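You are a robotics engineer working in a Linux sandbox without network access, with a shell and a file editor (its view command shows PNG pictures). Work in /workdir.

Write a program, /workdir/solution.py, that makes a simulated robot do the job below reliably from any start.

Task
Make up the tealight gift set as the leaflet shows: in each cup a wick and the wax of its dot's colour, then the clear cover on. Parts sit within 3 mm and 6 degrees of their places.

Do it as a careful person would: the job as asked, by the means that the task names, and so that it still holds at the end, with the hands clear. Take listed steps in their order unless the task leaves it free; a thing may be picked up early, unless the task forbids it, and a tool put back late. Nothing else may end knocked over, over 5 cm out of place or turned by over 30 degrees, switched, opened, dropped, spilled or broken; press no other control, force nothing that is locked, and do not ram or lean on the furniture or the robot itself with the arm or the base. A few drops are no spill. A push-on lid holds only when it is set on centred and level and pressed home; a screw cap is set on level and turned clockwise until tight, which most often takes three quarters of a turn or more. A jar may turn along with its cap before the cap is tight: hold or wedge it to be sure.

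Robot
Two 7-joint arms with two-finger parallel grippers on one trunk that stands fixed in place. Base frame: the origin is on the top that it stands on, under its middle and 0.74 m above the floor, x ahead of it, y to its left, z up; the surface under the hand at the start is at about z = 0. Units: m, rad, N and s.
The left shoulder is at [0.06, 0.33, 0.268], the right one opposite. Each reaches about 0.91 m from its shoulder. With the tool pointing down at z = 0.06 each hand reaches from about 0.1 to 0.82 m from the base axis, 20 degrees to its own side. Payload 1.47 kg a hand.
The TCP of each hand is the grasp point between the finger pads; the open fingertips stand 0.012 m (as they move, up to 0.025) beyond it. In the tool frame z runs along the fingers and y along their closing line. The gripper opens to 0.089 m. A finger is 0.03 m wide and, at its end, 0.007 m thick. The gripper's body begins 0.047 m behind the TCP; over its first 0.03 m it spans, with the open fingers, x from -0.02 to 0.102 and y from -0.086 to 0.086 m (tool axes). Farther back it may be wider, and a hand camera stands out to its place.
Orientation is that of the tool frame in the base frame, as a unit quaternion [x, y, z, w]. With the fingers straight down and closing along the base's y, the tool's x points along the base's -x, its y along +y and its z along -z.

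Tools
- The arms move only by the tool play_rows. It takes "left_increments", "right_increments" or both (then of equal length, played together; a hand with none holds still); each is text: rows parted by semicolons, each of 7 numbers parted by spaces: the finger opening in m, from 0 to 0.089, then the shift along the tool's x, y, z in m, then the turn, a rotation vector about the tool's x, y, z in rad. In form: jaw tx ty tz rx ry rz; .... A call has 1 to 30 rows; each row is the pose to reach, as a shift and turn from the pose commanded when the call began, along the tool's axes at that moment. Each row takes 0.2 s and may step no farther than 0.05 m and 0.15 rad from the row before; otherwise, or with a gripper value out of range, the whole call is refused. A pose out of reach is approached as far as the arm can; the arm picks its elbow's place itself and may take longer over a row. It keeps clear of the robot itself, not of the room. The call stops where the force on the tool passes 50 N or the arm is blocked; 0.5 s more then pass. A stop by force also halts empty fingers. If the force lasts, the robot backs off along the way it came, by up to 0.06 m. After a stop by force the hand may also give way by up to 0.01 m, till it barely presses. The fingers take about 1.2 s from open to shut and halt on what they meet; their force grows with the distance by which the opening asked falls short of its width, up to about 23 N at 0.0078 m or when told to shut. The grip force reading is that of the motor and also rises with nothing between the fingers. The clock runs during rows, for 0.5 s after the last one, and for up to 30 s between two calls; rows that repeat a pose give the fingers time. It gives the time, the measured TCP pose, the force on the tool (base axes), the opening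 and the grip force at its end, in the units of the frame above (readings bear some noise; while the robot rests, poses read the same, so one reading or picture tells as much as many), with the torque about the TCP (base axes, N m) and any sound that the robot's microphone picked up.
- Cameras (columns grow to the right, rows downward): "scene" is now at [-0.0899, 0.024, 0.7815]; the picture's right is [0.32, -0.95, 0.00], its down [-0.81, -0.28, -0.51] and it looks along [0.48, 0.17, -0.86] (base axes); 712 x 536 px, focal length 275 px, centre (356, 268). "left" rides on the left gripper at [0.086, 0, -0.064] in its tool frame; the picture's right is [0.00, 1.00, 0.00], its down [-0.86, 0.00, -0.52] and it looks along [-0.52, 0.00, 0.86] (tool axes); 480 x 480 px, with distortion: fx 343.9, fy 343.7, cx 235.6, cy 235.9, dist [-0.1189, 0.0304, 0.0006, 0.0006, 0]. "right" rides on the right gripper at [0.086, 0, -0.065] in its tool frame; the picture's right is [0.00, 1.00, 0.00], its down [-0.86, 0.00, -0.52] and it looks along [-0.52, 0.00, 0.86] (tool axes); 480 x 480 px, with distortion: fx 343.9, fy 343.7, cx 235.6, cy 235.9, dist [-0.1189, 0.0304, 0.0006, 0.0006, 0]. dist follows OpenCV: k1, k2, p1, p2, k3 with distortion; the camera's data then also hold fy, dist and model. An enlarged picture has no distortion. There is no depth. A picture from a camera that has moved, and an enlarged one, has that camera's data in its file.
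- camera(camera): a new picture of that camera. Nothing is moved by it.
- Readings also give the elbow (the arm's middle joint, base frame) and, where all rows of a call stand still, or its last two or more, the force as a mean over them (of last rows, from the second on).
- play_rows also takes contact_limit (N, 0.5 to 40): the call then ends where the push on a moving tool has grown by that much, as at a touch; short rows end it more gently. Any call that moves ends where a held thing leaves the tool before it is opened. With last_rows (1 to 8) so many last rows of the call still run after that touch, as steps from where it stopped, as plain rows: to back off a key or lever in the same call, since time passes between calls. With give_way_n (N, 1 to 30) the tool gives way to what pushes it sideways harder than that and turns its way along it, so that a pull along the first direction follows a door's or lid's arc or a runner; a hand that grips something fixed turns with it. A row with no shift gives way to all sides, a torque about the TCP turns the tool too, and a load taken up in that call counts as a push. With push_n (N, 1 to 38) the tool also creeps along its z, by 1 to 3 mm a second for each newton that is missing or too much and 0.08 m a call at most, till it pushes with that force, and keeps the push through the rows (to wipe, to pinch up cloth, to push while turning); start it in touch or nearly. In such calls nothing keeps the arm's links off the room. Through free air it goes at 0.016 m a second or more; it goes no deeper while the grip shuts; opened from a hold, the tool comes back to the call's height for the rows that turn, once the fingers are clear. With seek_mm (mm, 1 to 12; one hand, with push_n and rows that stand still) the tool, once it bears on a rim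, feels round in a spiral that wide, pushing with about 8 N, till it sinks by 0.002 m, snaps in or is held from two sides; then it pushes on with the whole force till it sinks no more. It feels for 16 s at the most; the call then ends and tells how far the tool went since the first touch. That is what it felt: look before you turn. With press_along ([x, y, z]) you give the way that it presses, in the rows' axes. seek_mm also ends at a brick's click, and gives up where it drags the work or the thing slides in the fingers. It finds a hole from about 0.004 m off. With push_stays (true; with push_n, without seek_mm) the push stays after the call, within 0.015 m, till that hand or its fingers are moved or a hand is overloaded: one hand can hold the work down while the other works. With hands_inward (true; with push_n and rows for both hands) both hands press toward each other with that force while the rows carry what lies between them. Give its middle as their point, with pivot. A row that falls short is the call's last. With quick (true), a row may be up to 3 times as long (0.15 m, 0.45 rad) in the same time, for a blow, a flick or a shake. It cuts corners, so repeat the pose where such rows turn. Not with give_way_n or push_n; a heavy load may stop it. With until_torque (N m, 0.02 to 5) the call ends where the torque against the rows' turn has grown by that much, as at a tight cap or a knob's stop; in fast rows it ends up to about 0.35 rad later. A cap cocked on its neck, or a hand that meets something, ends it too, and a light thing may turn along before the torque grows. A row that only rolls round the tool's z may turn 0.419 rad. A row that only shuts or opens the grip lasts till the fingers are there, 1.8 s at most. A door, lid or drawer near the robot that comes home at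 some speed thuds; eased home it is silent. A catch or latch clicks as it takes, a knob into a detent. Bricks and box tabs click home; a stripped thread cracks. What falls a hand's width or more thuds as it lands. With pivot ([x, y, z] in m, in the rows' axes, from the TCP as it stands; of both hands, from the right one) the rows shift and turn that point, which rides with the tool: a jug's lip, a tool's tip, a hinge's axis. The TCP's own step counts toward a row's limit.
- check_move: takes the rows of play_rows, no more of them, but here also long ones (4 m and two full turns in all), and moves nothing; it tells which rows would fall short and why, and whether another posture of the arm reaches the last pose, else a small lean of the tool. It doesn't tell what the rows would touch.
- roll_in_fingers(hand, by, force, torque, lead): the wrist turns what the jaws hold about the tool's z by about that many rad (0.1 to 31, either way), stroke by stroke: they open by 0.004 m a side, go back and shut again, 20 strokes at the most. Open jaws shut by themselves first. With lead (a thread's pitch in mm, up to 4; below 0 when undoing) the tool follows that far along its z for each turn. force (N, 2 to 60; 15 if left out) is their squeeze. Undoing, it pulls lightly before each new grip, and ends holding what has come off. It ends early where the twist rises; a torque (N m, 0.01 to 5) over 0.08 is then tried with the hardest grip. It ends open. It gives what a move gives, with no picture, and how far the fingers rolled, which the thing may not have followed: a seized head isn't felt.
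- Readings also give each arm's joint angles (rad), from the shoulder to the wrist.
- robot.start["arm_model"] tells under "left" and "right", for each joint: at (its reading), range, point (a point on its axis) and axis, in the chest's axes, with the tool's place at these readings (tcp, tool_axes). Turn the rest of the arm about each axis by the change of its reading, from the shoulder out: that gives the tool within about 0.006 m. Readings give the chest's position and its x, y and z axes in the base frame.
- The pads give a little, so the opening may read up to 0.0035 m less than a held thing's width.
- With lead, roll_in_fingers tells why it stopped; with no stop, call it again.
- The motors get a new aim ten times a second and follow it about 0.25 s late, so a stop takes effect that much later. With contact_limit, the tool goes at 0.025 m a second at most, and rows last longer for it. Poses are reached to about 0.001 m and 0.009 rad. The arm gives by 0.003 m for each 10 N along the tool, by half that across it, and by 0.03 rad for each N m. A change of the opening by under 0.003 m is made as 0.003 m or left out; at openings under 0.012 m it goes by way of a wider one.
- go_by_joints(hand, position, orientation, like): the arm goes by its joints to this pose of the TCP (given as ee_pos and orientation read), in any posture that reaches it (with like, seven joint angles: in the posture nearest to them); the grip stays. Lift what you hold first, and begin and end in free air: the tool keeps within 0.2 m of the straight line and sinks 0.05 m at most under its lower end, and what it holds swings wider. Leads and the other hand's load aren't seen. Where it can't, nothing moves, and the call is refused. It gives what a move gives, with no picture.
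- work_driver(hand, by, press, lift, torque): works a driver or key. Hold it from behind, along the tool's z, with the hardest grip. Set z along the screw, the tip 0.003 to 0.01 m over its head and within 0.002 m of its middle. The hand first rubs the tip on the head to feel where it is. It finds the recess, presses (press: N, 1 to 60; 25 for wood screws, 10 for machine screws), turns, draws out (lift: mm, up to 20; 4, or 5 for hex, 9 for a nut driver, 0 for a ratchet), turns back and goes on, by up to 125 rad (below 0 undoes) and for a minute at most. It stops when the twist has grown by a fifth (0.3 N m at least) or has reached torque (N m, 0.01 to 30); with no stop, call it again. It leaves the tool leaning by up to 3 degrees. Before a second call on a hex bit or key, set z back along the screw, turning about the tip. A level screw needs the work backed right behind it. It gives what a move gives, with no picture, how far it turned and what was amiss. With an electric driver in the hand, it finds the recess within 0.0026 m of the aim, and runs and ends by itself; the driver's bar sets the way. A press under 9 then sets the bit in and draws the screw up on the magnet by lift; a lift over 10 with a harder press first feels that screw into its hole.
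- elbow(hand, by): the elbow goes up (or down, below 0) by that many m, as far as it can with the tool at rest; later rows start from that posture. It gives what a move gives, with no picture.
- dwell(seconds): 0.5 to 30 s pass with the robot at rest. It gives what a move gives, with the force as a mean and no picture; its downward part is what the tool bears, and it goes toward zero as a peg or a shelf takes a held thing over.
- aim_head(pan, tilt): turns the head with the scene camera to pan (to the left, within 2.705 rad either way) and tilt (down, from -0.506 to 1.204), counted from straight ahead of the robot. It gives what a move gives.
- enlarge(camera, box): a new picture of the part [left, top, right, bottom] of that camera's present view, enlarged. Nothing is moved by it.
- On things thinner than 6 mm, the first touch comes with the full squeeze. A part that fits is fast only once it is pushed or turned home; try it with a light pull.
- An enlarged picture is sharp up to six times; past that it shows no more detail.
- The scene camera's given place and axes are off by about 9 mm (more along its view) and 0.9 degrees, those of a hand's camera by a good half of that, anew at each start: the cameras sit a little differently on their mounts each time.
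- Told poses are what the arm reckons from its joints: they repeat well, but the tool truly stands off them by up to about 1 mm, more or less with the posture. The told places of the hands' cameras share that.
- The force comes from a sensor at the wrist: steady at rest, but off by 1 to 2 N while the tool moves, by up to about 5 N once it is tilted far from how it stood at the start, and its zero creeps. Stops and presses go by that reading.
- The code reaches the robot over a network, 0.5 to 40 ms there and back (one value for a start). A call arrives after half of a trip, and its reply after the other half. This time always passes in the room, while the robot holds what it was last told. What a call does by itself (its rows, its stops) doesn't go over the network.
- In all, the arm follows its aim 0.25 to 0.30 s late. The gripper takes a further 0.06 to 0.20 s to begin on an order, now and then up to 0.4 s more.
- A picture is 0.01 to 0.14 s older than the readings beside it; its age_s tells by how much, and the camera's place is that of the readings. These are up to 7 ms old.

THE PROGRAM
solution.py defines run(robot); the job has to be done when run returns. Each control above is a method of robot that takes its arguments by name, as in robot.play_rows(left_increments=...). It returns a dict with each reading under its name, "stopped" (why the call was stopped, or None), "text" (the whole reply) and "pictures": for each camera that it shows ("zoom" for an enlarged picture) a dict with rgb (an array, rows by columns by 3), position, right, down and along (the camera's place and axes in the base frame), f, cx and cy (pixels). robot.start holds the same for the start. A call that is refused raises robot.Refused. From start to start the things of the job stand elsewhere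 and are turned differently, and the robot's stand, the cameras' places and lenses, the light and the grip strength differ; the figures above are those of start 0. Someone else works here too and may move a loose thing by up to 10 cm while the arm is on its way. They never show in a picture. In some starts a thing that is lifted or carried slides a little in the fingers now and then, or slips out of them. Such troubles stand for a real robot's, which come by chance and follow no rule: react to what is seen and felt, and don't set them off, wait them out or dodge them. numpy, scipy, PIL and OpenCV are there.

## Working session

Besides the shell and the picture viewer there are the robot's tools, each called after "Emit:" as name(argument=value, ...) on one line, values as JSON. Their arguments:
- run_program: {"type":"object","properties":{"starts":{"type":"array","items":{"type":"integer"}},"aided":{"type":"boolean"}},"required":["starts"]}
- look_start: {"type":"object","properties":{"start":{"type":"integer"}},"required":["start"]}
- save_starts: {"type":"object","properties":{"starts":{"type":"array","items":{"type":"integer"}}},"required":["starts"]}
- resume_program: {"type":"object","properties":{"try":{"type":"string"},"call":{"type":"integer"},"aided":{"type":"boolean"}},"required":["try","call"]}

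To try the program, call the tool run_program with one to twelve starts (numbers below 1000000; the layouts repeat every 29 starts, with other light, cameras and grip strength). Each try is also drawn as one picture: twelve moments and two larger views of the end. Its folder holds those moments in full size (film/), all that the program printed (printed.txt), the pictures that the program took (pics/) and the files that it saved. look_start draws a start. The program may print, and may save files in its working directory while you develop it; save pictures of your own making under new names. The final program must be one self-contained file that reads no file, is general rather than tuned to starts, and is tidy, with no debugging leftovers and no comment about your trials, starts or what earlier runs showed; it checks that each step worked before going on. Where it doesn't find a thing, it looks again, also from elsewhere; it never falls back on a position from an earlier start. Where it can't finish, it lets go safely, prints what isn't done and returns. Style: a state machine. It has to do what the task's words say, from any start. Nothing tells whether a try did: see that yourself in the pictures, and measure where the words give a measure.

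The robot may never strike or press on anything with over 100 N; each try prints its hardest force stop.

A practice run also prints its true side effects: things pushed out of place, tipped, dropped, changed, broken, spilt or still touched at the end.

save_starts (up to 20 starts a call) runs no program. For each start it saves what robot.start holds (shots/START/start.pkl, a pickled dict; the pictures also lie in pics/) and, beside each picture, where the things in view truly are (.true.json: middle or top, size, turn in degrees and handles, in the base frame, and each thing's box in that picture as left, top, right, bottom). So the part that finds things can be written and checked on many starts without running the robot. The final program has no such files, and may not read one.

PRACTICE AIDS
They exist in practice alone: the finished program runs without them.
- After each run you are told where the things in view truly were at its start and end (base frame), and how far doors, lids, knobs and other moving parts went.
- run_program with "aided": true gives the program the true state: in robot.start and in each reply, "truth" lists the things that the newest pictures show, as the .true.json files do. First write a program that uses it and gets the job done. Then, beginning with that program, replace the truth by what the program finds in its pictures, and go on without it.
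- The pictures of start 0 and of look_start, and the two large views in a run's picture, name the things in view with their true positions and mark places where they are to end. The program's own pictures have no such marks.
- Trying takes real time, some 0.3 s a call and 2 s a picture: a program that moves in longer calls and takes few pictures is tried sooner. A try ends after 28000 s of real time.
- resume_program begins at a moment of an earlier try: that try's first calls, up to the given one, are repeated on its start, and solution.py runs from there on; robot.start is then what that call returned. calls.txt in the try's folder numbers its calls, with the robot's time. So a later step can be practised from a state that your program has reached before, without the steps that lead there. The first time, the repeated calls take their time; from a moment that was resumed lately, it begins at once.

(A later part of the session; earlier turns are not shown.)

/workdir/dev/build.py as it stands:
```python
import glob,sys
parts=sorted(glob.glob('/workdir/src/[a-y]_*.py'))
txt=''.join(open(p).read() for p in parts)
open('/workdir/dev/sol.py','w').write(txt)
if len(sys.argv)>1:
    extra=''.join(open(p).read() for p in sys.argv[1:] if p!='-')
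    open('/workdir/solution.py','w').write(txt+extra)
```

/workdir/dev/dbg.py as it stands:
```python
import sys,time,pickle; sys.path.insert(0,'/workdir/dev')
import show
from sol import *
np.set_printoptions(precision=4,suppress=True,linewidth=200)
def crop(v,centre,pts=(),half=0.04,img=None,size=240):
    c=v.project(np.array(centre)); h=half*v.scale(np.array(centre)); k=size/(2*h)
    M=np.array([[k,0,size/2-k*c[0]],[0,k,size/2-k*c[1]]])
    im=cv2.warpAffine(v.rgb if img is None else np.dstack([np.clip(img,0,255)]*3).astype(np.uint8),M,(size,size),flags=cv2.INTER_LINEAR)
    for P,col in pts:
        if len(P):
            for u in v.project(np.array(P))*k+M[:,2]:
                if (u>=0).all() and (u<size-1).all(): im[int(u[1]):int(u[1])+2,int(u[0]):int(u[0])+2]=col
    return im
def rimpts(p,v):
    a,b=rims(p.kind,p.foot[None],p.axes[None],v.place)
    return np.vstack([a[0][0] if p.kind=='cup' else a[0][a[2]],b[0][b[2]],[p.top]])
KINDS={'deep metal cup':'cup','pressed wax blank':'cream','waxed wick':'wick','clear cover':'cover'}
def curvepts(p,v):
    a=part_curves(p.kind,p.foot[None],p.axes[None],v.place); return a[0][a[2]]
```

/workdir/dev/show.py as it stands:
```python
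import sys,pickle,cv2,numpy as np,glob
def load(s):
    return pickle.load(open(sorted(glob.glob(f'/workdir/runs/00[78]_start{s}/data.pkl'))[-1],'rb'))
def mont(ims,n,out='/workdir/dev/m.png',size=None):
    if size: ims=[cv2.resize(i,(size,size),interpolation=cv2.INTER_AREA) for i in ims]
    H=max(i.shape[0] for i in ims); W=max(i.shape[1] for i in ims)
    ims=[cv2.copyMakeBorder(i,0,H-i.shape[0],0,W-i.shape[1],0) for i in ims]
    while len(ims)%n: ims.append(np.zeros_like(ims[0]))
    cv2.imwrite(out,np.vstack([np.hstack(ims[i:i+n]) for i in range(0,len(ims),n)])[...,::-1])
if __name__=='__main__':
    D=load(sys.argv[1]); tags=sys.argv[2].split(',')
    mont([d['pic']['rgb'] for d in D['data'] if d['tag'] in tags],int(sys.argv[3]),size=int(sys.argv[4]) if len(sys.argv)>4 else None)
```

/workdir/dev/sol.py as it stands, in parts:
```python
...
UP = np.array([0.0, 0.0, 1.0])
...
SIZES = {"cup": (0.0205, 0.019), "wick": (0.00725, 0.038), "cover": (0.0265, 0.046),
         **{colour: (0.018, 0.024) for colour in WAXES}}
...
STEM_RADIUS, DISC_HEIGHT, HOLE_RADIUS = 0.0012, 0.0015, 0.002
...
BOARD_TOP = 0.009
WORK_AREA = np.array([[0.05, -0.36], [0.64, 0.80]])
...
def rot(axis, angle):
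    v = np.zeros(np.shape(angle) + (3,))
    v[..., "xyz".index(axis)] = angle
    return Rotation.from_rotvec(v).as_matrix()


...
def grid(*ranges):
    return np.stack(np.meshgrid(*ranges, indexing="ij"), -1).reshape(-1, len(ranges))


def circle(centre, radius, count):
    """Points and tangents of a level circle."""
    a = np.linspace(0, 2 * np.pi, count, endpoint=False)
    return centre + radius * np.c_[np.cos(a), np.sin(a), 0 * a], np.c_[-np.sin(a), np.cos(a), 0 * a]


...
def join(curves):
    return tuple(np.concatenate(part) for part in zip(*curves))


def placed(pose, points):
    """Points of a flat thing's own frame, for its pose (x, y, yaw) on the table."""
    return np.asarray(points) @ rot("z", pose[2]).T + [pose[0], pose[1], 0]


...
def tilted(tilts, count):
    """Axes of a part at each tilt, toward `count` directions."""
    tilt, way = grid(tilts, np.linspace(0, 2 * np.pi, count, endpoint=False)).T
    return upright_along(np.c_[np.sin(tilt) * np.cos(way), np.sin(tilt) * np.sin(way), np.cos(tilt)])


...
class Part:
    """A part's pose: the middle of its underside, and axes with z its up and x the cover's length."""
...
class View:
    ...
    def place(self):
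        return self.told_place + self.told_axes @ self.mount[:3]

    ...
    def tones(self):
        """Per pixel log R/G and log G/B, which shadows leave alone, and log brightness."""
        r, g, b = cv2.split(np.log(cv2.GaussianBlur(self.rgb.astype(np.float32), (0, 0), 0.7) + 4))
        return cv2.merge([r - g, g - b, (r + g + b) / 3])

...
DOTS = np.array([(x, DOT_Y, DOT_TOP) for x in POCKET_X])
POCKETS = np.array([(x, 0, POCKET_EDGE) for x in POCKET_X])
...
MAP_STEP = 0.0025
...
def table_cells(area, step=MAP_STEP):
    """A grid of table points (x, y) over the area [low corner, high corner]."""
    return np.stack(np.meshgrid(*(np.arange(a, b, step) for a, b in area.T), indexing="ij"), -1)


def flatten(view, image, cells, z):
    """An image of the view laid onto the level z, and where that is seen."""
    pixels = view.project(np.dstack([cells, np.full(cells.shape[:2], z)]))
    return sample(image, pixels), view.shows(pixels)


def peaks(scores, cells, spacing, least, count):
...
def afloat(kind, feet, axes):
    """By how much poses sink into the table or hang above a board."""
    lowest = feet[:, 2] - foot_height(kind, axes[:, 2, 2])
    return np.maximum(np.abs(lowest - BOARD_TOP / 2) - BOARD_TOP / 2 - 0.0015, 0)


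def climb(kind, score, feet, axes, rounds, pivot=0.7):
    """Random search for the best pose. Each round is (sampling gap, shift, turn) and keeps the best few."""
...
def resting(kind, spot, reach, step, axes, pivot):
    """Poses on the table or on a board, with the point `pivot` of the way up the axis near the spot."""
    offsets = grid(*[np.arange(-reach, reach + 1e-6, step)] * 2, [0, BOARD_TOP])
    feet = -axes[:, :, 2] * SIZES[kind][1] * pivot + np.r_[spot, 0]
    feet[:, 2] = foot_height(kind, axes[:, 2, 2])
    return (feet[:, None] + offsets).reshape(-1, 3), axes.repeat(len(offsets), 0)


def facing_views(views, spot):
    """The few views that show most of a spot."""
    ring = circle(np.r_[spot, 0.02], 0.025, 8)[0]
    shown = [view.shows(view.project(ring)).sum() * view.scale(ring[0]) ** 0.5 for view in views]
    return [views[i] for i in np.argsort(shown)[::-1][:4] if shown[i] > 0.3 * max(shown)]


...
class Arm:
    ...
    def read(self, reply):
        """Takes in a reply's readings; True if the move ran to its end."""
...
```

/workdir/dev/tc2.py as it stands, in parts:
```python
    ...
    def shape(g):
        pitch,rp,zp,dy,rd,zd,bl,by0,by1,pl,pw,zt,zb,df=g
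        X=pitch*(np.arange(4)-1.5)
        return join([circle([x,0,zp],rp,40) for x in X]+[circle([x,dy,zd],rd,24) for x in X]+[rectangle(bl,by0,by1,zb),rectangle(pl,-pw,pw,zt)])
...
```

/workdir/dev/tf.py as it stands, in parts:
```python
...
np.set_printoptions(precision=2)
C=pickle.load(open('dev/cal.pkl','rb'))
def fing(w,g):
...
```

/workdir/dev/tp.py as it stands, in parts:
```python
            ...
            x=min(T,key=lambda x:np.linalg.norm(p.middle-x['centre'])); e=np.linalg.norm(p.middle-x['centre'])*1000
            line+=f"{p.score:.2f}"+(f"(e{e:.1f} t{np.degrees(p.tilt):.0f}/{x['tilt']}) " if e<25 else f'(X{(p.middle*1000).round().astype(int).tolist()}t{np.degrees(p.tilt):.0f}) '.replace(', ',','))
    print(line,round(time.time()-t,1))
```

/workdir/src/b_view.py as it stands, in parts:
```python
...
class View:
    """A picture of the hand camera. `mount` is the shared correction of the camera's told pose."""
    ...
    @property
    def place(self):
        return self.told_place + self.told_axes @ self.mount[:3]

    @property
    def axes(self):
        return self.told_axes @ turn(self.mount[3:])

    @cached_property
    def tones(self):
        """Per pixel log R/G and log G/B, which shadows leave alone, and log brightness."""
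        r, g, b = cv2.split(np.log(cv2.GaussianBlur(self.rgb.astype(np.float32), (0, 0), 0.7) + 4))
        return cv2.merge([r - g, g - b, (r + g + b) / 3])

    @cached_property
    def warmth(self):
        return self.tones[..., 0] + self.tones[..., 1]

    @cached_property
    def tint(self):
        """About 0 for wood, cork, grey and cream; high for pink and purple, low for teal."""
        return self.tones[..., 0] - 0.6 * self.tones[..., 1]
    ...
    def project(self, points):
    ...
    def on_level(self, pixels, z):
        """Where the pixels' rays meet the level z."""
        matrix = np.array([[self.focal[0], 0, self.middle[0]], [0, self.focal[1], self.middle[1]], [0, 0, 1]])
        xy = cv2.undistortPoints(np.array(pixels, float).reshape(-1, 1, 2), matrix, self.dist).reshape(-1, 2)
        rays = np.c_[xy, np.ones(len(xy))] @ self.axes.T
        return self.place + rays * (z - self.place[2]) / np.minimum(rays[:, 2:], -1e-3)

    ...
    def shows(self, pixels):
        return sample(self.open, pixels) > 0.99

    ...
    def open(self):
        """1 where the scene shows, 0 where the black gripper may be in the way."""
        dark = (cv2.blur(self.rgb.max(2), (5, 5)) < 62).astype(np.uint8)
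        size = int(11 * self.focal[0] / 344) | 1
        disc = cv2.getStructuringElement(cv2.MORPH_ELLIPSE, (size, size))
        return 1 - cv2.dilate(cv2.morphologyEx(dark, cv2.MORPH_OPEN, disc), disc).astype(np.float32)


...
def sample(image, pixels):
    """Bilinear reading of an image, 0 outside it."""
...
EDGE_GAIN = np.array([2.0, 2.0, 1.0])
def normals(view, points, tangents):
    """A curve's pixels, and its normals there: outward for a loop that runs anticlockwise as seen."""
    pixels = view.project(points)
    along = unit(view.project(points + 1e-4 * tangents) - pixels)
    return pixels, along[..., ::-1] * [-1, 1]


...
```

View /workdir/dev/m.png

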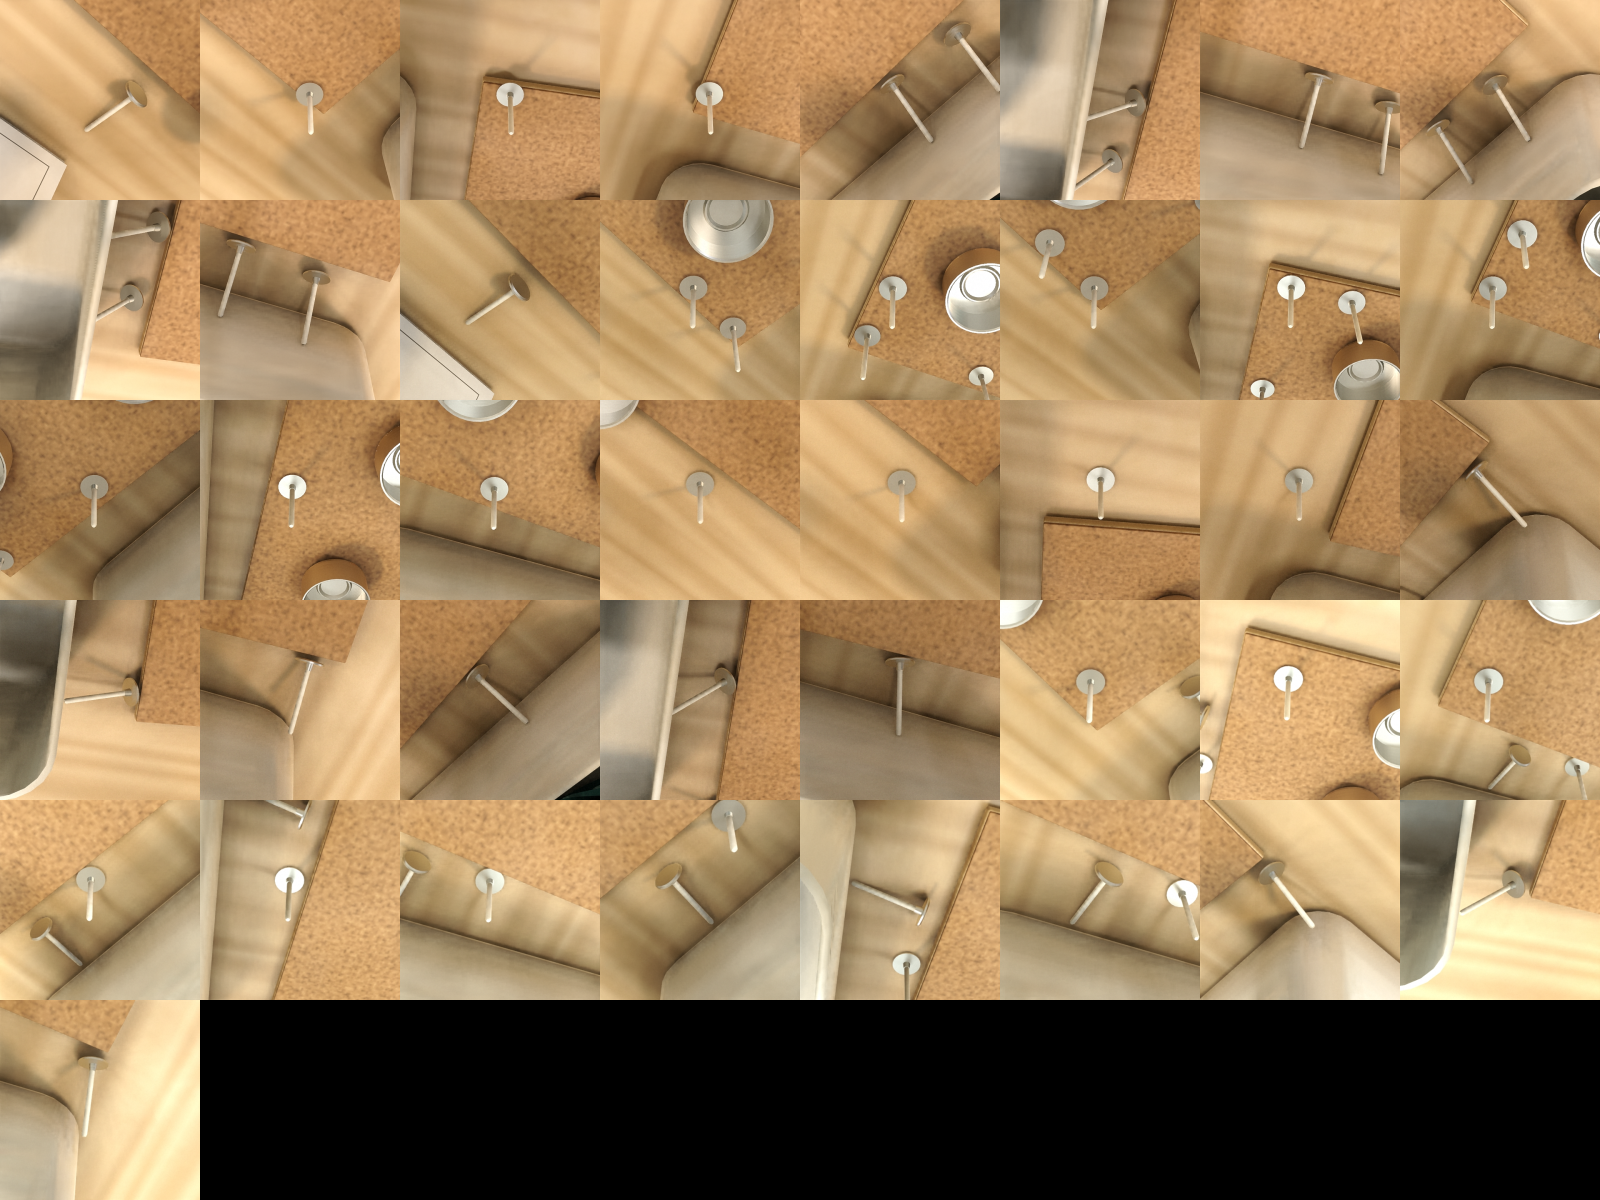

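```bash
cd /workdir && cat > src/f_wicks.py <<'E'


# ---------------------------------------------------------------- finding wicks

def pale_detail(view, width):
    """What is paler than its surroundings and narrower than `width`, about 1 for a wick."""
    size = int(width * view.scale(view.on_level(view.size / 2, 0.015)[0])) | 1
    disc = cv2.getStructuringElement(cv2.MORPH_ELLIPSE, (size, size))
    return cv2.morphologyEx(view.paleness, cv2.MORPH_TOPHAT, disc) * view.open


def wick_spots(views, area, count, taken):
    """Table points where the views agree on something small and pale; taken(points) rules places out."""
    cells = table_cells(area)
    images = [np.tanh(pale_detail(view, 0.02) / 1.5) for view in views]
    layers = []
    for z in (0.003, 0.01, 0.018, 0.026):
        flat, seen = np.sum([flatten(view, image, cells, z) for view, image in zip(views, images)], 0)
        layers.append(flat / (seen + 0.3))
    agreed = np.where(taken(cells), 0, np.max(layers, 0))
    scores = ndimage.gaussian_filter(agreed, 1.2) - ndimage.median_filter(agreed, 11)
    return peaks(scores, cells, 0.02, 0.06, count)


def wick_contrast(view, feet, axes, gap):
    """How wick-like poses look in a view, summed over the stem and the disc, and the weight of what is seen."""
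    along = np.array([0.006, 0.011, 0.016, 0.021, 0.026, 0.031, 0.036, 0.042, 0.047, -0.009])
    points = feet[:, None] + along[:, None] * axes[:, None, :, 2]
    pixels, across = normals(view, points, axes[:, None, :, 2])
    scale = view.scale(feet[0])
    across *= (STEM_RADIUS + max(gap, 0.0012)) * scale
    ridge = sample(view.paleness, pixels) - np.maximum(*(sample(view.paleness, pixels + k * across) for k in (1, -1)))
    ridge = np.tanh(np.maximum(ridge, -0.2) / 0.9)
    spread = np.linalg.norm(pixels[:, 6] - pixels[:, 0], axis=1) / scale / 0.03
    seen = view.shows(pixels) * np.clip(2 * spread - 0.3, 0.05, 1)[:, None]
    stem = (ridge * seen)[:, :7].sum(1) - (np.maximum(ridge, 0) * seen)[:, 7:].sum(1)

    rim, tangents = (v @ axes.transpose(0, 2, 1) for v in circle(UP * DISC_HEIGHT / 2, SIZES["wick"][0], 12))
    pixels, across = normals(view, feet[:, None] + rim, tangents)
    across *= gap * scale
    change = np.linalg.norm((sample(view.tones, pixels + across) - sample(view.tones, pixels - across)) * EDGE_GAIN, axis=2)
    shown = view.shows(pixels) * 0.4
    return stem + (np.tanh(change / 0.3) * shown).sum(1), seen[:, :7].sum(1) + shown.sum(1)


def fit_wick(views, spot, reach=0.012):
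    """The pose of a loose wick with some part of it near a spot; a sure find scores over 0.6."""
    views = facing_views(views, spot)
    if not views:
        return Part("wick", np.r_[spot, 0])

    def score(feet, axes, gap):
        contrast, seen = np.sum([wick_contrast(view, feet, axes, gap) for view in views], 0)
        return contrast / (np.maximum(seen, 18) + 1) - 40 * afloat("wick", feet, axes)

    poses = [resting("wick", spot, reach, 0.0015, np.eye(3)[None], 0.2),
             resting("wick", spot, reach + 0.004, 0.002, tilted([0.7, 0.9, 1.15, 1.4, 1.73], 28), 0.3)]
    images = [cv2.GaussianBlur(np.tanh(pale_detail(view, 0.007)), (0, 0), 0.0006 * view.scale(poses[0][0][0]))
              for view in views]
    fits = []
    for feet, axes in poses:
        points = feet[:, None] + np.linspace(0.004, 0.036, 5)[:, None] * axes[:, None, :, 2]
        rough = sum(np.sqrt(sample(image, view.project(points)) + 0.02).sum(1) for view, image in zip(views, images))
        best = np.argsort(-rough)[:1200]
        rounds = [(0.0018, 0.002, 0.12), (0.0014, 0.0015, 0.08), (0.001, 0.001, 0.05), (0.0008, 0.0006, 0.03),
                  (0.0007, 0.0004, 0.02)]
        fits.append(climb("wick", score, feet[best], axes[best], rounds, 0.4))
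    return max(fits, key=lambda part: part.score)
E
python3 - <<'E'
import re
p='/workdir/src/b_view.py'; s=open(p).read()
s=s.replace('''    @cached_property
    def hues(self):''','''    @cached_property
    def paleness(self):
        return 3 * self.light - 6 * self.warmth

    @cached_property
    def hues(self):''')
open(p,'w').write(s)
E
cat > dev/tw.py <<'E'
import sys; sys.path.insert(0,'dev')
from dbg import *
np.set_printoptions(precision=1)
C=pickle.load(open('dev/cal.pkl','rb')); ims=[]
for s in [int(a) for a in sys.argv[1:]] or C:
    D=show.load(s); mount,h=C[s]; t=time.time()
    V=[View(d['pic'],mount,None) for d in D['data'] if d['tag'] in('survey','high')]
    T=[x for x in D['things'] if 'wick' in x['name']]
    O=np.array([x['centre'][:2] for x in D['things'] if 'metal cup' in x['name'] or 'blank' in x['name']]+list(placed(h,POCKETS)[:,:2])+list(placed(h,DOTS)[:,:2]))
    taken=lambda c:(np.linalg.norm(c[...,None,:]-O,axis=-1).min(-1)<0.026)|(np.linalg.norm(c-[0.06,0.33],axis=-1)<0.08)
    S=wick_spots(V,WORK_AREA,30,taken); t1=time.time()-t
    rank=[int(np.argmax([np.linalg.norm(sp-x['centre'][:2])<0.022 for sp in S]+[True])) for x in T]
    P=[fit_wick(V,sp) for sp in S]; line=''
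    for p in sorted(P,key=lambda p:-p.score)[:7]:
        x=min(T,key=lambda x:np.linalg.norm(p.middle-x['centre'])); e=np.linalg.norm(p.middle-x['centre'])*1000
        line+=f"{p.score:.2f}"+(f"(e{e:.1f} t{np.degrees(p.tilt):.0f}/{x['tilt']}) " if e<15 else f'(X{(p.middle*1000).round().astype(int).tolist()}t{np.degrees(p.tilt):.0f}) '.replace(', ',','))
    print(s,rank,line,round(t1,1),round(time.time()-t,1),flush=True)
E
python3 dev/build.py && (python3 dev/tw.py 1 9 10 11 13 15 > /tmp/a.txt & python3 dev/tw.py 21 22 24 25 27 28 > /tmp/b.txt; wait; cat /tmp/a.txt /tmp/b.txt)
```

```text
1 [30, 30, 30, 11] 0.72(e2.1 t0/0) 0.41(X[406,711,20]t38) 0.39(X[185,690,19]t85) 0.34(X[186,114,23]t70) 0.32(X[236,112,21]t81) 0.31(X[180,710,4]t99) 0.30(X[166,111,16]t52)  2.9 14.7
9 [30, 19, 16, 11] 0.72(e1.9 t1/0) 0.71(e1.6 t1/0) 0.70(e2.0 t0/0) 0.42(X[62,10,20]t38) 0.38(X[142,657,5]t101) 0.38(X[409,702,26]t33) 0.37(X[182,690,9]t81)  1.8 13.4
10 [24, 30, 30, 30] 0.73(e2.1 t1/0) 0.52(X[349,795,9]t86) 0.52(X[350,796,10]t83) 0.48(X[119,268,12]t78) 0.47(X[180,220,30]t33) 0.45(X[114,267,5]t94) 0.43(X[130,232,30]t33)  1.6 12.4
11 [30, 19, 23, 21] 0.74(e2.4 t1/0) 0.69(e2.3 t1/0) 0.69(e2.4 t1/0) 0.47(X[351,697,14]t98) 0.47(X[229,155,29]t31) 0.44(X[351,790,12]t83) 0.41(X[161,-212,20]t39)  1.8 14.4
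13 [30, 27, 30, 28] 0.80(e1.7 t62/64) 0.52(e2.1 t1/0) 0.43(X[181,203,25]t68) 0.39(X[355,730,19]t45) 0.39(X[150,354,24]t66) 0.38(X[226,218,23]t69) 0.35(X[297,195,23]t73)  2.1 12.4
15 [19, 16, 11, 24] 0.72(e1.6 t2/0) 0.72(e1.6 t0/0) 0.71(e1.4 t1/0) 0.58(e11.1 t33/0) 0.47(X[640,573,16]t106) 0.43(X[183,784,13]t100) 0.40(X[278,329,30]t35)  1.8 11.8
21 [21, 23, 22, 30] 0.71(e2.2 t1/0) 0.69(e1.8 t2/0) 0.64(e1.4 t0/0) 0.52(X[353,799,10]t86) 0.46(X[163,-205,26]t53) 0.41(X[386,731,28]t45) 0.37(X[193,267,19]t63)  3.1 16.3
22 [30, 30, 30, 30] 0.62(X[453,-284,19]t45) 0.40(X[159,532,30]t20) 0.36(X[370,680,18]t60) 0.34(X[306,601,25]t9) 0.34(X[120,647,19]t39) 0.34(X[353,736,12]t98) 0.33(X[292,-297,22]t66)  1.8 12.5
24 [30, 30, 20, 4] 0.68(e2.7 t0/0) 0.54(e2.7 t1/0) 0.44(X[188,731,21]t16) 0.37(X[372,729,25]t43) 0.37(X[187,749,19]t80) 0.31(X[244,268,24]t66) 0.30(X[408,321,23]t63)  1.5 9.3
25 [21, 25, 30, 30] 0.66(e1.9 t1/0) 0.65(e1.7 t1/0) 0.42(X[350,713,11]t72) 0.42(X[119,624,17]t53) 0.40(X[229,183,16]t71) 0.38(X[124,570,26]t53) 0.35(X[123,583,26]t52)  1.6 9.4
27 [21, 30, 16, 30] 0.71(e2.4 t1/0) 0.68(e2.6 t1/0) 0.44(X[189,722,22]t64) 0.39(X[180,299,17]t58) 0.34(X[373,741,6]t90) 0.34(X[200,667,22]t10) 0.34(X[287,241,28]t40)  1.3 10.3
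28 [12, 20, 29, 30] 0.65(e3.7 t1/0) 0.62(e3.3 t1/0) 0.43(X[182,76,29]t43) 0.42(e4.0 t13/0) 0.42(X[407,708,21]t37) 0.41(X[186,693,19]t78) 0.35(X[224,-212,19]t81)  2.2 15.3
```

```bash
cd /workdir && cat > dev/tw2.py <<'E'
import sys; sys.path.insert(0,'dev')
from dbg import *
C=pickle.load(open('dev/cal.pkl','rb')); ims=[]
for s in [int(a) for a in sys.argv[1:]]:
    D=show.load(s); mount,h=C[s]
    V=[View(d['pic'],mount,None) for d in D['data'] if d['tag'] in('survey','high')]
    cells=table_cells(WORK_AREA)
    F=[flatten(v,v.rgb.astype(np.float32),cells,0.005) for v in V]
    st=np.array([np.where(m[...,None],f,np.nan) for f,m in F])
    import warnings; warnings.simplefilter('ignore')
    ims.append(np.nan_to_num(np.nanmedian(st,0)).astype(np.uint8))
    images = [np.tanh(pale_detail(view, 0.02) / 1.5) for view in V]
    L=[]
    for z in (0.003, 0.01, 0.018, 0.026):
        flat, seen = np.sum([flatten(view, image, cells, z) for view, image in zip(V, images)], 0)
        L.append(flat / (seen + 0.3))
    ims.append(np.dstack([np.clip(np.max(L,0)*255,0,255).astype(np.uint8)]*3))
    ims.append(np.dstack([np.clip(seen*40,0,255).astype(np.uint8)]*3))
show.mont(ims,3)
E
python3 dev/tw2.py 1 22 24
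```

```text
(no output)
```

View /workdir/dev/m.png

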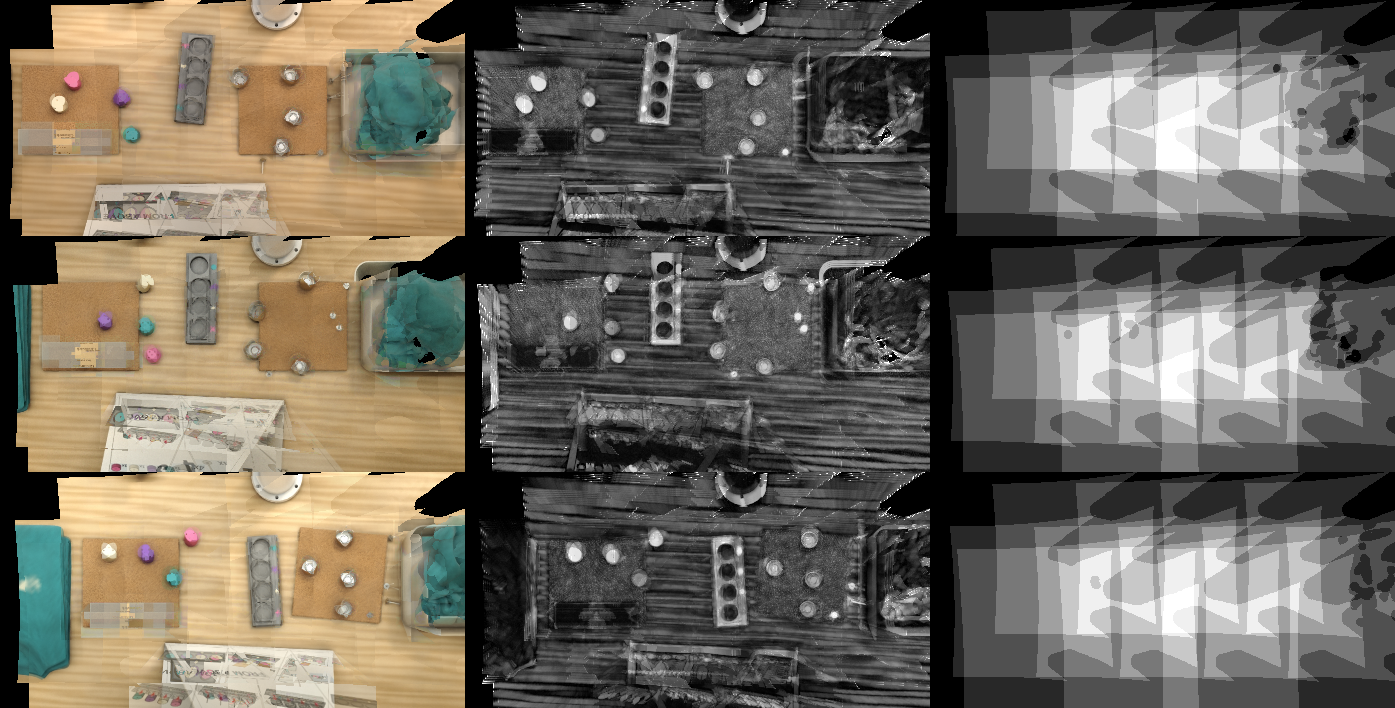

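```bash
cd /workdir && cat > dev/tg.py <<'E'
import sys; sys.path.insert(0,'dev')
from dbg import *
import warnings; warnings.simplefilter('ignore')
C=pickle.load(open('dev/cal.pkl','rb')); ims=[]
for s in C:
    D=show.load(s); mount,h=C[s]
    V=[View(d['pic'],mount,None) for d in D['data'] if d['tag'] in('survey','high')]
    cells=table_cells(WORK_AREA,0.01)
    T=np.concatenate([f[m] for f,m in (flatten(v,v.tones,cells,0) for v in V)])
    B=[x for x in D['things'] if 'basket' in x['name']][0]; y0=B['centre'][1]-0.15
    med=np.median(T,0)
    # wall points
    wall=grid(np.linspace(B['centre'][0]-0.08,B['centre'][0]+0.08,20),[y0+0.01],np.linspace(0.015,0.06,6))
    out=[]
    for v in V:
        if v.place[1]<y0-0.05:
            p=v.project(wall); m=v.shows(p)
            if m.sum()>10: out.append(sample(v.tones,p)[m])
    out=np.concatenate(out)
    gap=grid(np.linspace(B['centre'][0]-0.08,B['centre'][0]+0.08,20),[y0-0.003,y0+0.003],[0]); g=[]
    for v in V:
        if v.place[1]<y0+0.0:
            p=v.project(gap); m=v.shows(p); g.append(sample(v.tones,p)[m])
    g=np.concatenate(g)
    wood=grid(np.linspace(0.1,0.16,10),np.linspace(-0.2,0.0,20),[0]); w=[]
    for v in V:
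        p=v.project(wood); m=v.shows(p); w.append(sample(v.tones,p)[m])
    w=np.concatenate(w)
    pc=lambda a:' '.join(str(np.percentile(a[:,k],[3,50,97]).round(2)) for k in (0,1))
    print(s,'med',med.round(2),'wall',pc(out),'gap',pc(g),'wood',pc(w))
    v=min(V,key=lambda v:abs(v.place[1]-(y0-0.09))+abs(v.place[0]-0.33))
    ims+= [v.rgb[200:],np.dstack([np.clip(128+(v.tones[200:,:,0]-med[0])*1200,0,255)]*3).astype(np.uint8),np.dstack([np.clip(128+(v.tones[200:,:,1]-med[1])*800,0,255)]*3).astype(np.uint8)]
show.mont([cv2.resize(i,None,fx=0.55,fy=0.55,interpolation=cv2.INTER_AREA) for i in ims],6)
E
python3 dev/tg.py
```

```text
1 med [0.19 0.29 4.96] wall [0.11 0.14 0.19] [0.15 0.22 0.3 ] gap [0.13 0.23 0.28] [0.18 0.34 0.43] wood [0.15 0.18 0.21] [0.26 0.29 0.33]
9 med [0.15 0.27 4.95] wall [0.06 0.1  0.14] [0.12 0.18 0.26] gap [0.04 0.18 0.23] [0.09 0.3  0.38] wood [0.13 0.15 0.17] [0.24 0.27 0.32]
10 med [0.15 0.29 4.95] wall [0.03 0.07 0.12] [0.1  0.16 0.25] gap [0.14 0.19 0.23] [0.28 0.35 0.4 ] wood [0.13 0.16 0.26] [0.26 0.29 0.42]
11 med [0.16 0.29 5.01] wall [0.04 0.08 0.13] [0.11 0.15 0.25] gap [0.14 0.2  0.24] [0.27 0.33 0.41] wood [-0.52  0.16  0.25] [0.02 0.29 0.4 ]
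13 med [0.19 0.32 4.94] wall [0.08 0.13 0.2 ] [0.13 0.22 0.32] gap [0.05 0.24 0.28] [0.1  0.37 0.46] wood [0.17 0.19 0.29] [0.28 0.31 0.43]
15 med [0.14 0.31 4.94] wall [0.05 0.09 0.15] [0.16 0.21 0.31] gap [0.02 0.19 0.22] [0.1  0.36 0.42] wood [0.13 0.15 0.17] [0.28 0.31 0.36]
21 med [0.17 0.29 4.96] wall [0.05 0.09 0.13] [0.1  0.15 0.25] gap [0.16 0.2  0.24] [0.27 0.33 0.39] wood [0.15 0.17 0.2 ] [0.25 0.29 0.35]
22 med [0.16 0.3  4.97] wall [0.03 0.08 0.16] [0.1  0.17 0.31] gap [0.16 0.19 0.27] [0.3  0.36 0.49] wood [0.1  0.15 0.24] [0.24 0.29 0.4 ]
24 med [0.14 0.28 5.08] wall [0.02 0.07 0.13] [0.1  0.15 0.28] gap [0.13 0.18 0.23] [0.27 0.35 0.4 ] wood [0.1  0.14 0.16] [0.26 0.29 0.33]
25 med [0.19 0.31 4.94] wall [0.1  0.13 0.18] [0.16 0.23 0.29] gap [0.11 0.23 0.27] [0.17 0.36 0.45] wood [0.16 0.19 0.41] [-0.52  0.3   0.35]
27 med [0.19 0.29 4.9 ] wall [0.07 0.11 0.18] [0.1  0.15 0.27] gap [0.17 0.22 0.27] [0.27 0.33 0.4 ] wood [0.17 0.19 0.22] [0.26 0.29 0.34]
28 med [0.21 0.34 4.91] wall [0.12 0.15 0.21] [0.19 0.25 0.34] gap [0.08 0.24 0.3 ] [0.12 0.36 0.48] wood [0.18 0.2  0.23] [0.3  0.33 0.38]
```

View /workdir/dev/m.png

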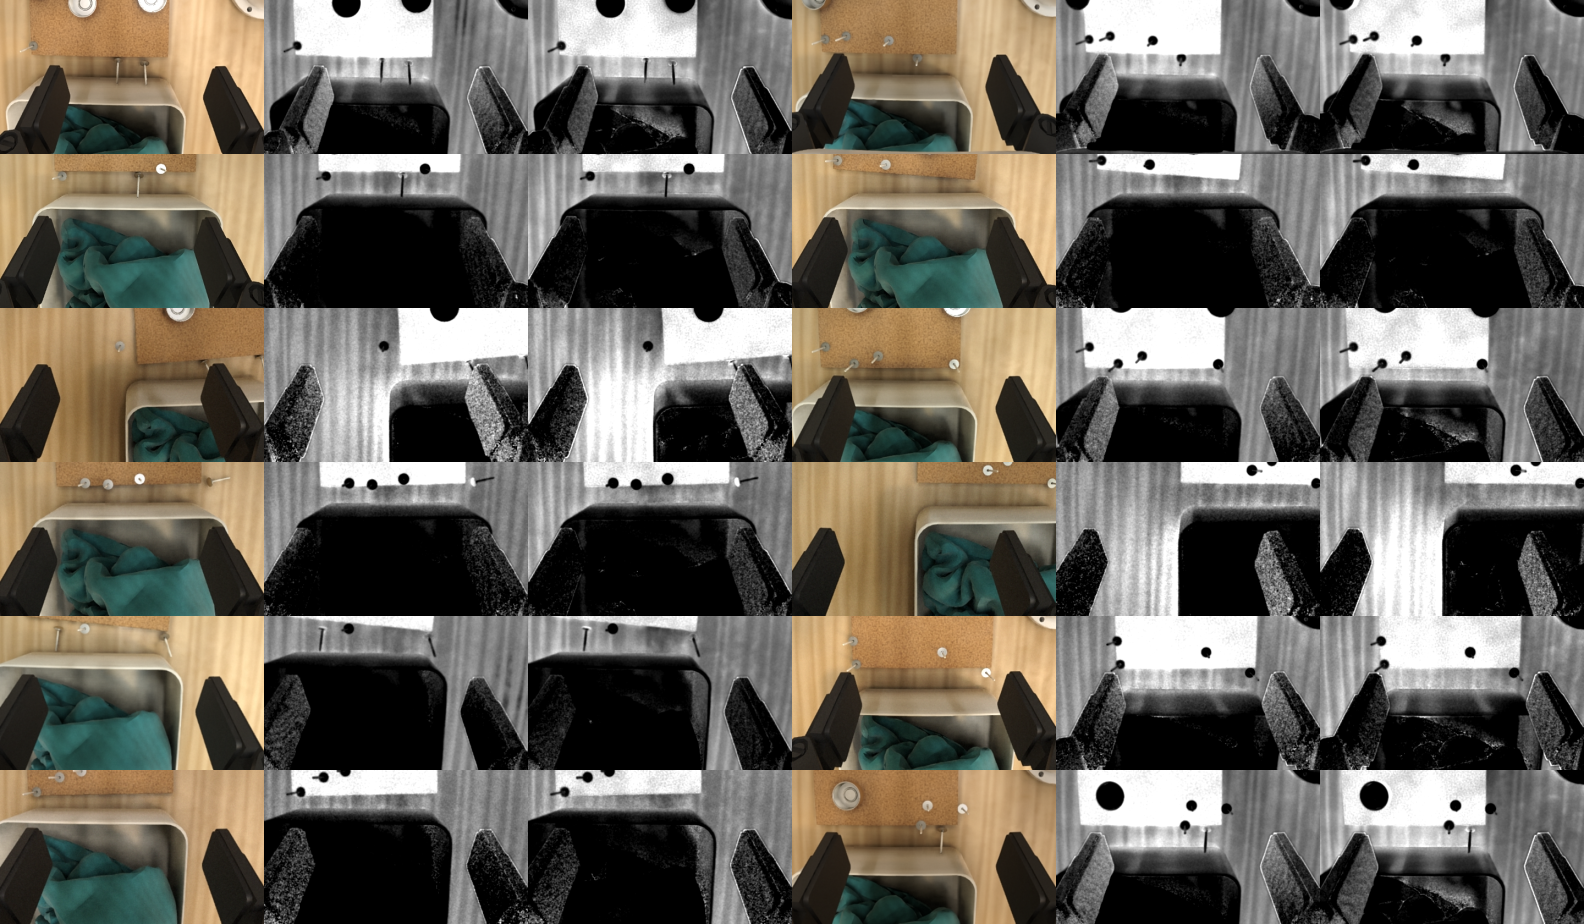

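```bash
cd /workdir && cat > src/g_cover.py <<'E'


# ---------------------------------------------------------------- finding the cover

def cover_guesses(views, area):
    """Poses (x, y, yaw) where the views show a warm label between two hazy halves, best first."""
    cells = table_cells(area, 0.004)
    flat, seen = np.sum([np.multiply(*(pair := flatten(view, view.warmth, cells, 0.052)))[None].tolist() + [pair[1]]
                         for view in views], 0)
    return flat / np.maximum(seen, 1)
E
cat > src/h_room.py <<'E'


# ---------------------------------------------------------------- the room

ROOM = np.array([[-0.05, -0.50, 0.0], [0.75, 0.95, 0.30]])
VOXEL, FLARE, OVERHANG = 0.005, 0.13, 0.02
LOW_CEILING, TALL_BEYOND = 0.15, 0.46


def round_kernel(size):
    return cv2.getStructuringElement(cv2.MORPH_ELLIPSE, (int(size) | 1, int(size) | 1))


def wood_tones(views):
    cells = table_cells(WORK_AREA, 0.01)
    return np.median(np.concatenate([flat[seen] for flat, seen in (flatten(v, v.tones, cells, 0) for v in views)]), 0)


def bare(view, wood):
    """An image that is 1 where the table or a board shows, with things as small as a wick left out."""
    change = cv2.blur(view.tones, (3, 3)) - wood
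    warm = (change[..., 0] + change[..., 1] > -0.07) & (np.abs(change[..., 0] - 0.75 * change[..., 1]) < 0.11)
    warm = cv2.morphologyEx(warm.astype(np.uint8), cv2.MORPH_OPEN, round_kernel(5))
    return cv2.morphologyEx(warm, cv2.MORPH_CLOSE, round_kernel(9)) * view.open


def find_boards(views, wood):
    """The cork boards, as boxes."""
    cells = table_cells(WORK_AREA)
    votes = [(flat > wood[0] + wood[1] + 0.2) * seen - 0.5 * seen
             for flat, seen in (flatten(view, cv2.blur(view.warmth, (5, 5)), cells, BOARD_TOP) for view in views)]
    cork = cv2.morphologyEx((np.sum(votes, 0) > 0).astype(np.uint8), cv2.MORPH_OPEN, round_kernel(0.016 / MAP_STEP))
    count, labels = cv2.connectedComponents(cork)
    boards = []
    for patch in (cells[labels == i] for i in range(1, count)):
        if len(patch) * MAP_STEP ** 2 > 0.008:
            middle, size, angle = cv2.minAreaRect(np.float32(patch * 1000))
            half = np.r_[np.array(size) / 2000 + MAP_STEP / 2, BOARD_TOP]
            boards.append(Box(np.r_[np.array(middle) / 1000, 0], rot("z", np.radians(angle)), half))
    return boards


@dataclass
class Box:
    middle: np.ndarray
    axes: np.ndarray
    half: np.ndarray

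    def distance(self, points):
        return outside(np.abs((points - self.middle) @ self.axes) - self.half)


def outside(excess):
    """Distance from a solid, given by how far points lie beyond each of its bounds; negative inside."""
    return np.linalg.norm(np.maximum(excess, 0), axis=-1) + np.minimum(excess.max(-1), 0)


def cylinder_distance(points, foot, up, radius, height):
    along = (points - foot) @ up
    across = np.sqrt(np.maximum(((points - foot) ** 2).sum(-1) - along ** 2, 0))
    return outside(np.stack([across - radius, np.abs(along - height / 2) - height / 2], -1))


class Obstacles:
    """Whatever hides the table and is not a known thing, carved out of space by the views."""

    def __init__(self, views, wood, known):
        masks = [bare(view, wood) for view in views]
        cells = table_cells(ROOM[:, :2], VOXEL)
        floor = np.dstack([cells, np.full(cells.shape[:2], 0.008)])
        hidden = np.max([sample(mask, view.project(floor)) for view, mask in zip(views, masks)], 0) < 0.5
        hidden = (hidden & (known(floor + UP * 0.008) > 0.012)).astype(np.uint8)
        self.footprint = cv2.morphologyEx(hidden, cv2.MORPH_OPEN, round_kernel(0.03 / VOXEL))
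        columns = cv2.dilate(self.footprint, round_kernel(2 * OVERHANG / VOXEL)) > 0
        heights = np.arange(*ROOM[:, 2], VOXEL)
        solid = np.zeros(cells.shape[:2] + heights.shape, bool)
        depth = np.zeros(cells.shape[:2])
        for level, z in reversed(list(enumerate(heights))):
            layer = columns & ((z <= LOW_CEILING) | (cells[..., 0] > TALL_BEYOND + 0.3 * (z - LOW_CEILING)))
            for view, mask in zip(views, masks):
                points = np.c_[cells[layer], np.full(layer.sum(), z)]
                layer[layer] = sample(mask, view.project(points)) < 0.5
            depth = np.maximum(depth - FLARE * VOXEL, ndimage.distance_transform_edt(layer) * VOXEL)
            solid[..., level] = depth > VOXEL / 2
        self.field = ((ndimage.distance_transform_edt(~solid) - 0.5) * VOXEL).astype(np.float32)

    def distance(self, points):
        index = (points.reshape(-1, 3) - ROOM[0]).T / VOXEL
        inside = ndimage.map_coordinates(self.field, index, order=1, mode="nearest").reshape(points.shape[:-1])
        return np.maximum(inside, points[..., 2] - ROOM[1, 2])
E
rm src/g_cover.py
cat > dev/tr.py <<'E'
import sys; sys.path.insert(0,'dev')
from dbg import *
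C=pickle.load(open('dev/cal.pkl','rb')); ims=[]
def known_of(D):
    B=[Box(np.array(t['centre']),rot('z',np.radians(t['yaw'])),np.array(t['size'])/2) for t in D['things'] if t['name'] in KINDS and 'wick' not in t['name'] or 'holder' in t['name']]
    return lambda p:np.min([b.distance(p) for b in B]+[cylinder_distance(p,np.array([0.06,0.33,0]),UP,0.07,0.4)],0)
if __name__=='__main__':
  for s in [int(a) for a in sys.argv[1:]] or C:
    D=show.load(s); mount,h=C[s]; t=time.time()
    V=[View(d['pic'],mount,None) for d in D['data'] if d['tag'] in('survey','high')]
    wood=wood_tones(V); B=find_boards(V,wood)
    O=Obstacles(V,wood,known_of(D))
    print(s,round(time.time()-t,1),[(b.middle[:2].round(3),(b.half[:2]*2).round(3)) for b in B],[t['centre'][:2] for t in D['things'] if 'board' in t['name']])
    solid=O.field<0; H=(solid*np.arange(1,solid.shape[2]+1)).max(2)*VOXEL
    im=cv2.applyColorMap(np.clip(H*850,0,255).astype(np.uint8),cv2.COLORMAP_TURBO)[...,::-1].copy(); im[H==0]=255
    for t in D['things']:
        if t['name'] in KINDS and 'cover' not in t['name']: cv2.circle(im,tuple(((np.array(t['centre'][:2])-ROOM[0,:2])/VOXEL).round().astype(int)[::-1].tolist()),1 if 'wick' in t['name'] else 4,(0,0,0),1)
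        else:
            P=np.array(t['centre'])+(np.array([[1,1,0],[1,-1,0],[-1,-1,0],[-1,1,0]])*t['size']/2)@rot('z',np.radians(t['yaw'])).T
            cv2.polylines(im,[((P[:,:2]-ROOM[0,:2])/VOXEL).round().astype(int)[:,::-1].copy()],True,(255,0,255))
    b=[t for t in D['things'] if 'basket' in t['name']][0]; i=int((b['centre'][0]+0.05)/VOXEL)
    side=np.dstack([255-solid[i].T[::-1]*200]*3).astype(np.uint8); j=int(round((b['centre'][1]-0.15+0.5)/VOXEL)); side[-17:,j]=(255,0,0)
    ims.append(cv2.resize(np.vstack([im,side]),None,fx=1.8,fy=1.8,interpolation=cv2.INTER_NEAREST))
  show.mont(ims,3)
E
python3 dev/build.py && python3 dev/tr.py 1 9 10 13 15 22 24 25 28
```

```text
1 5.6 [(array([ 0.292, -0.186]), array([0.24 , 0.152])), (array([0.326, 0.346]), array([0.22, 0.22]))] [[0.325, -0.185], [0.325, 0.345]]
9 6.4 [(array([0.326, 0.344]), array([0.22, 0.22])), (array([ 0.34 , -0.125]), array([0.155, 0.221]))] [[0.337, -0.167], [0.325, 0.345]]
10 5.9 [(array([ 0.239, -0.028]), array([0.154, 0.24 ])), (array([0.276, 0.492]), array([0.222, 0.224]))] [[0.275, 0.495], [0.274, -0.026]]
13 5.1 [(array([0.264, 0.446]), array([0.223, 0.225])), (array([ 0.239, -0.083]), array([0.146, 0.235]))] [[0.264, 0.448], [0.274, -0.079]]
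15 5.0 [(array([0.325, 0.56 ]), array([0.222, 0.22 ])), (array([0.308, 0.021]), array([0.24, 0.16]))] [[0.323, 0.56], [0.336, 0.021]]
22 5.2 [(array([0.274, 0.394]), array([0.221, 0.226])), (array([ 0.241, -0.132]), array([0.238, 0.145]))] [[0.275, 0.395], [0.275, -0.135]]
24 4.8 [(array([0.309, 0.489]), array([0.222, 0.22 ])), (array([ 0.298, -0.032]), array([0.237, 0.157]))] [[0.325, -0.035], [0.307, 0.486]]
25 5.2 [(array([ 0.238, -0.184]), array([0.24 , 0.147])), (array([0.278, 0.346]), array([0.222, 0.22 ]))] [[0.275, -0.185], [0.275, 0.345]]
28 5.5 [(array([ 0.289, -0.173]), array([0.242, 0.156])), (array([0.326, 0.339]), array([0.225, 0.22 ]))] [[0.325, 0.345], [0.321, -0.172]]
```

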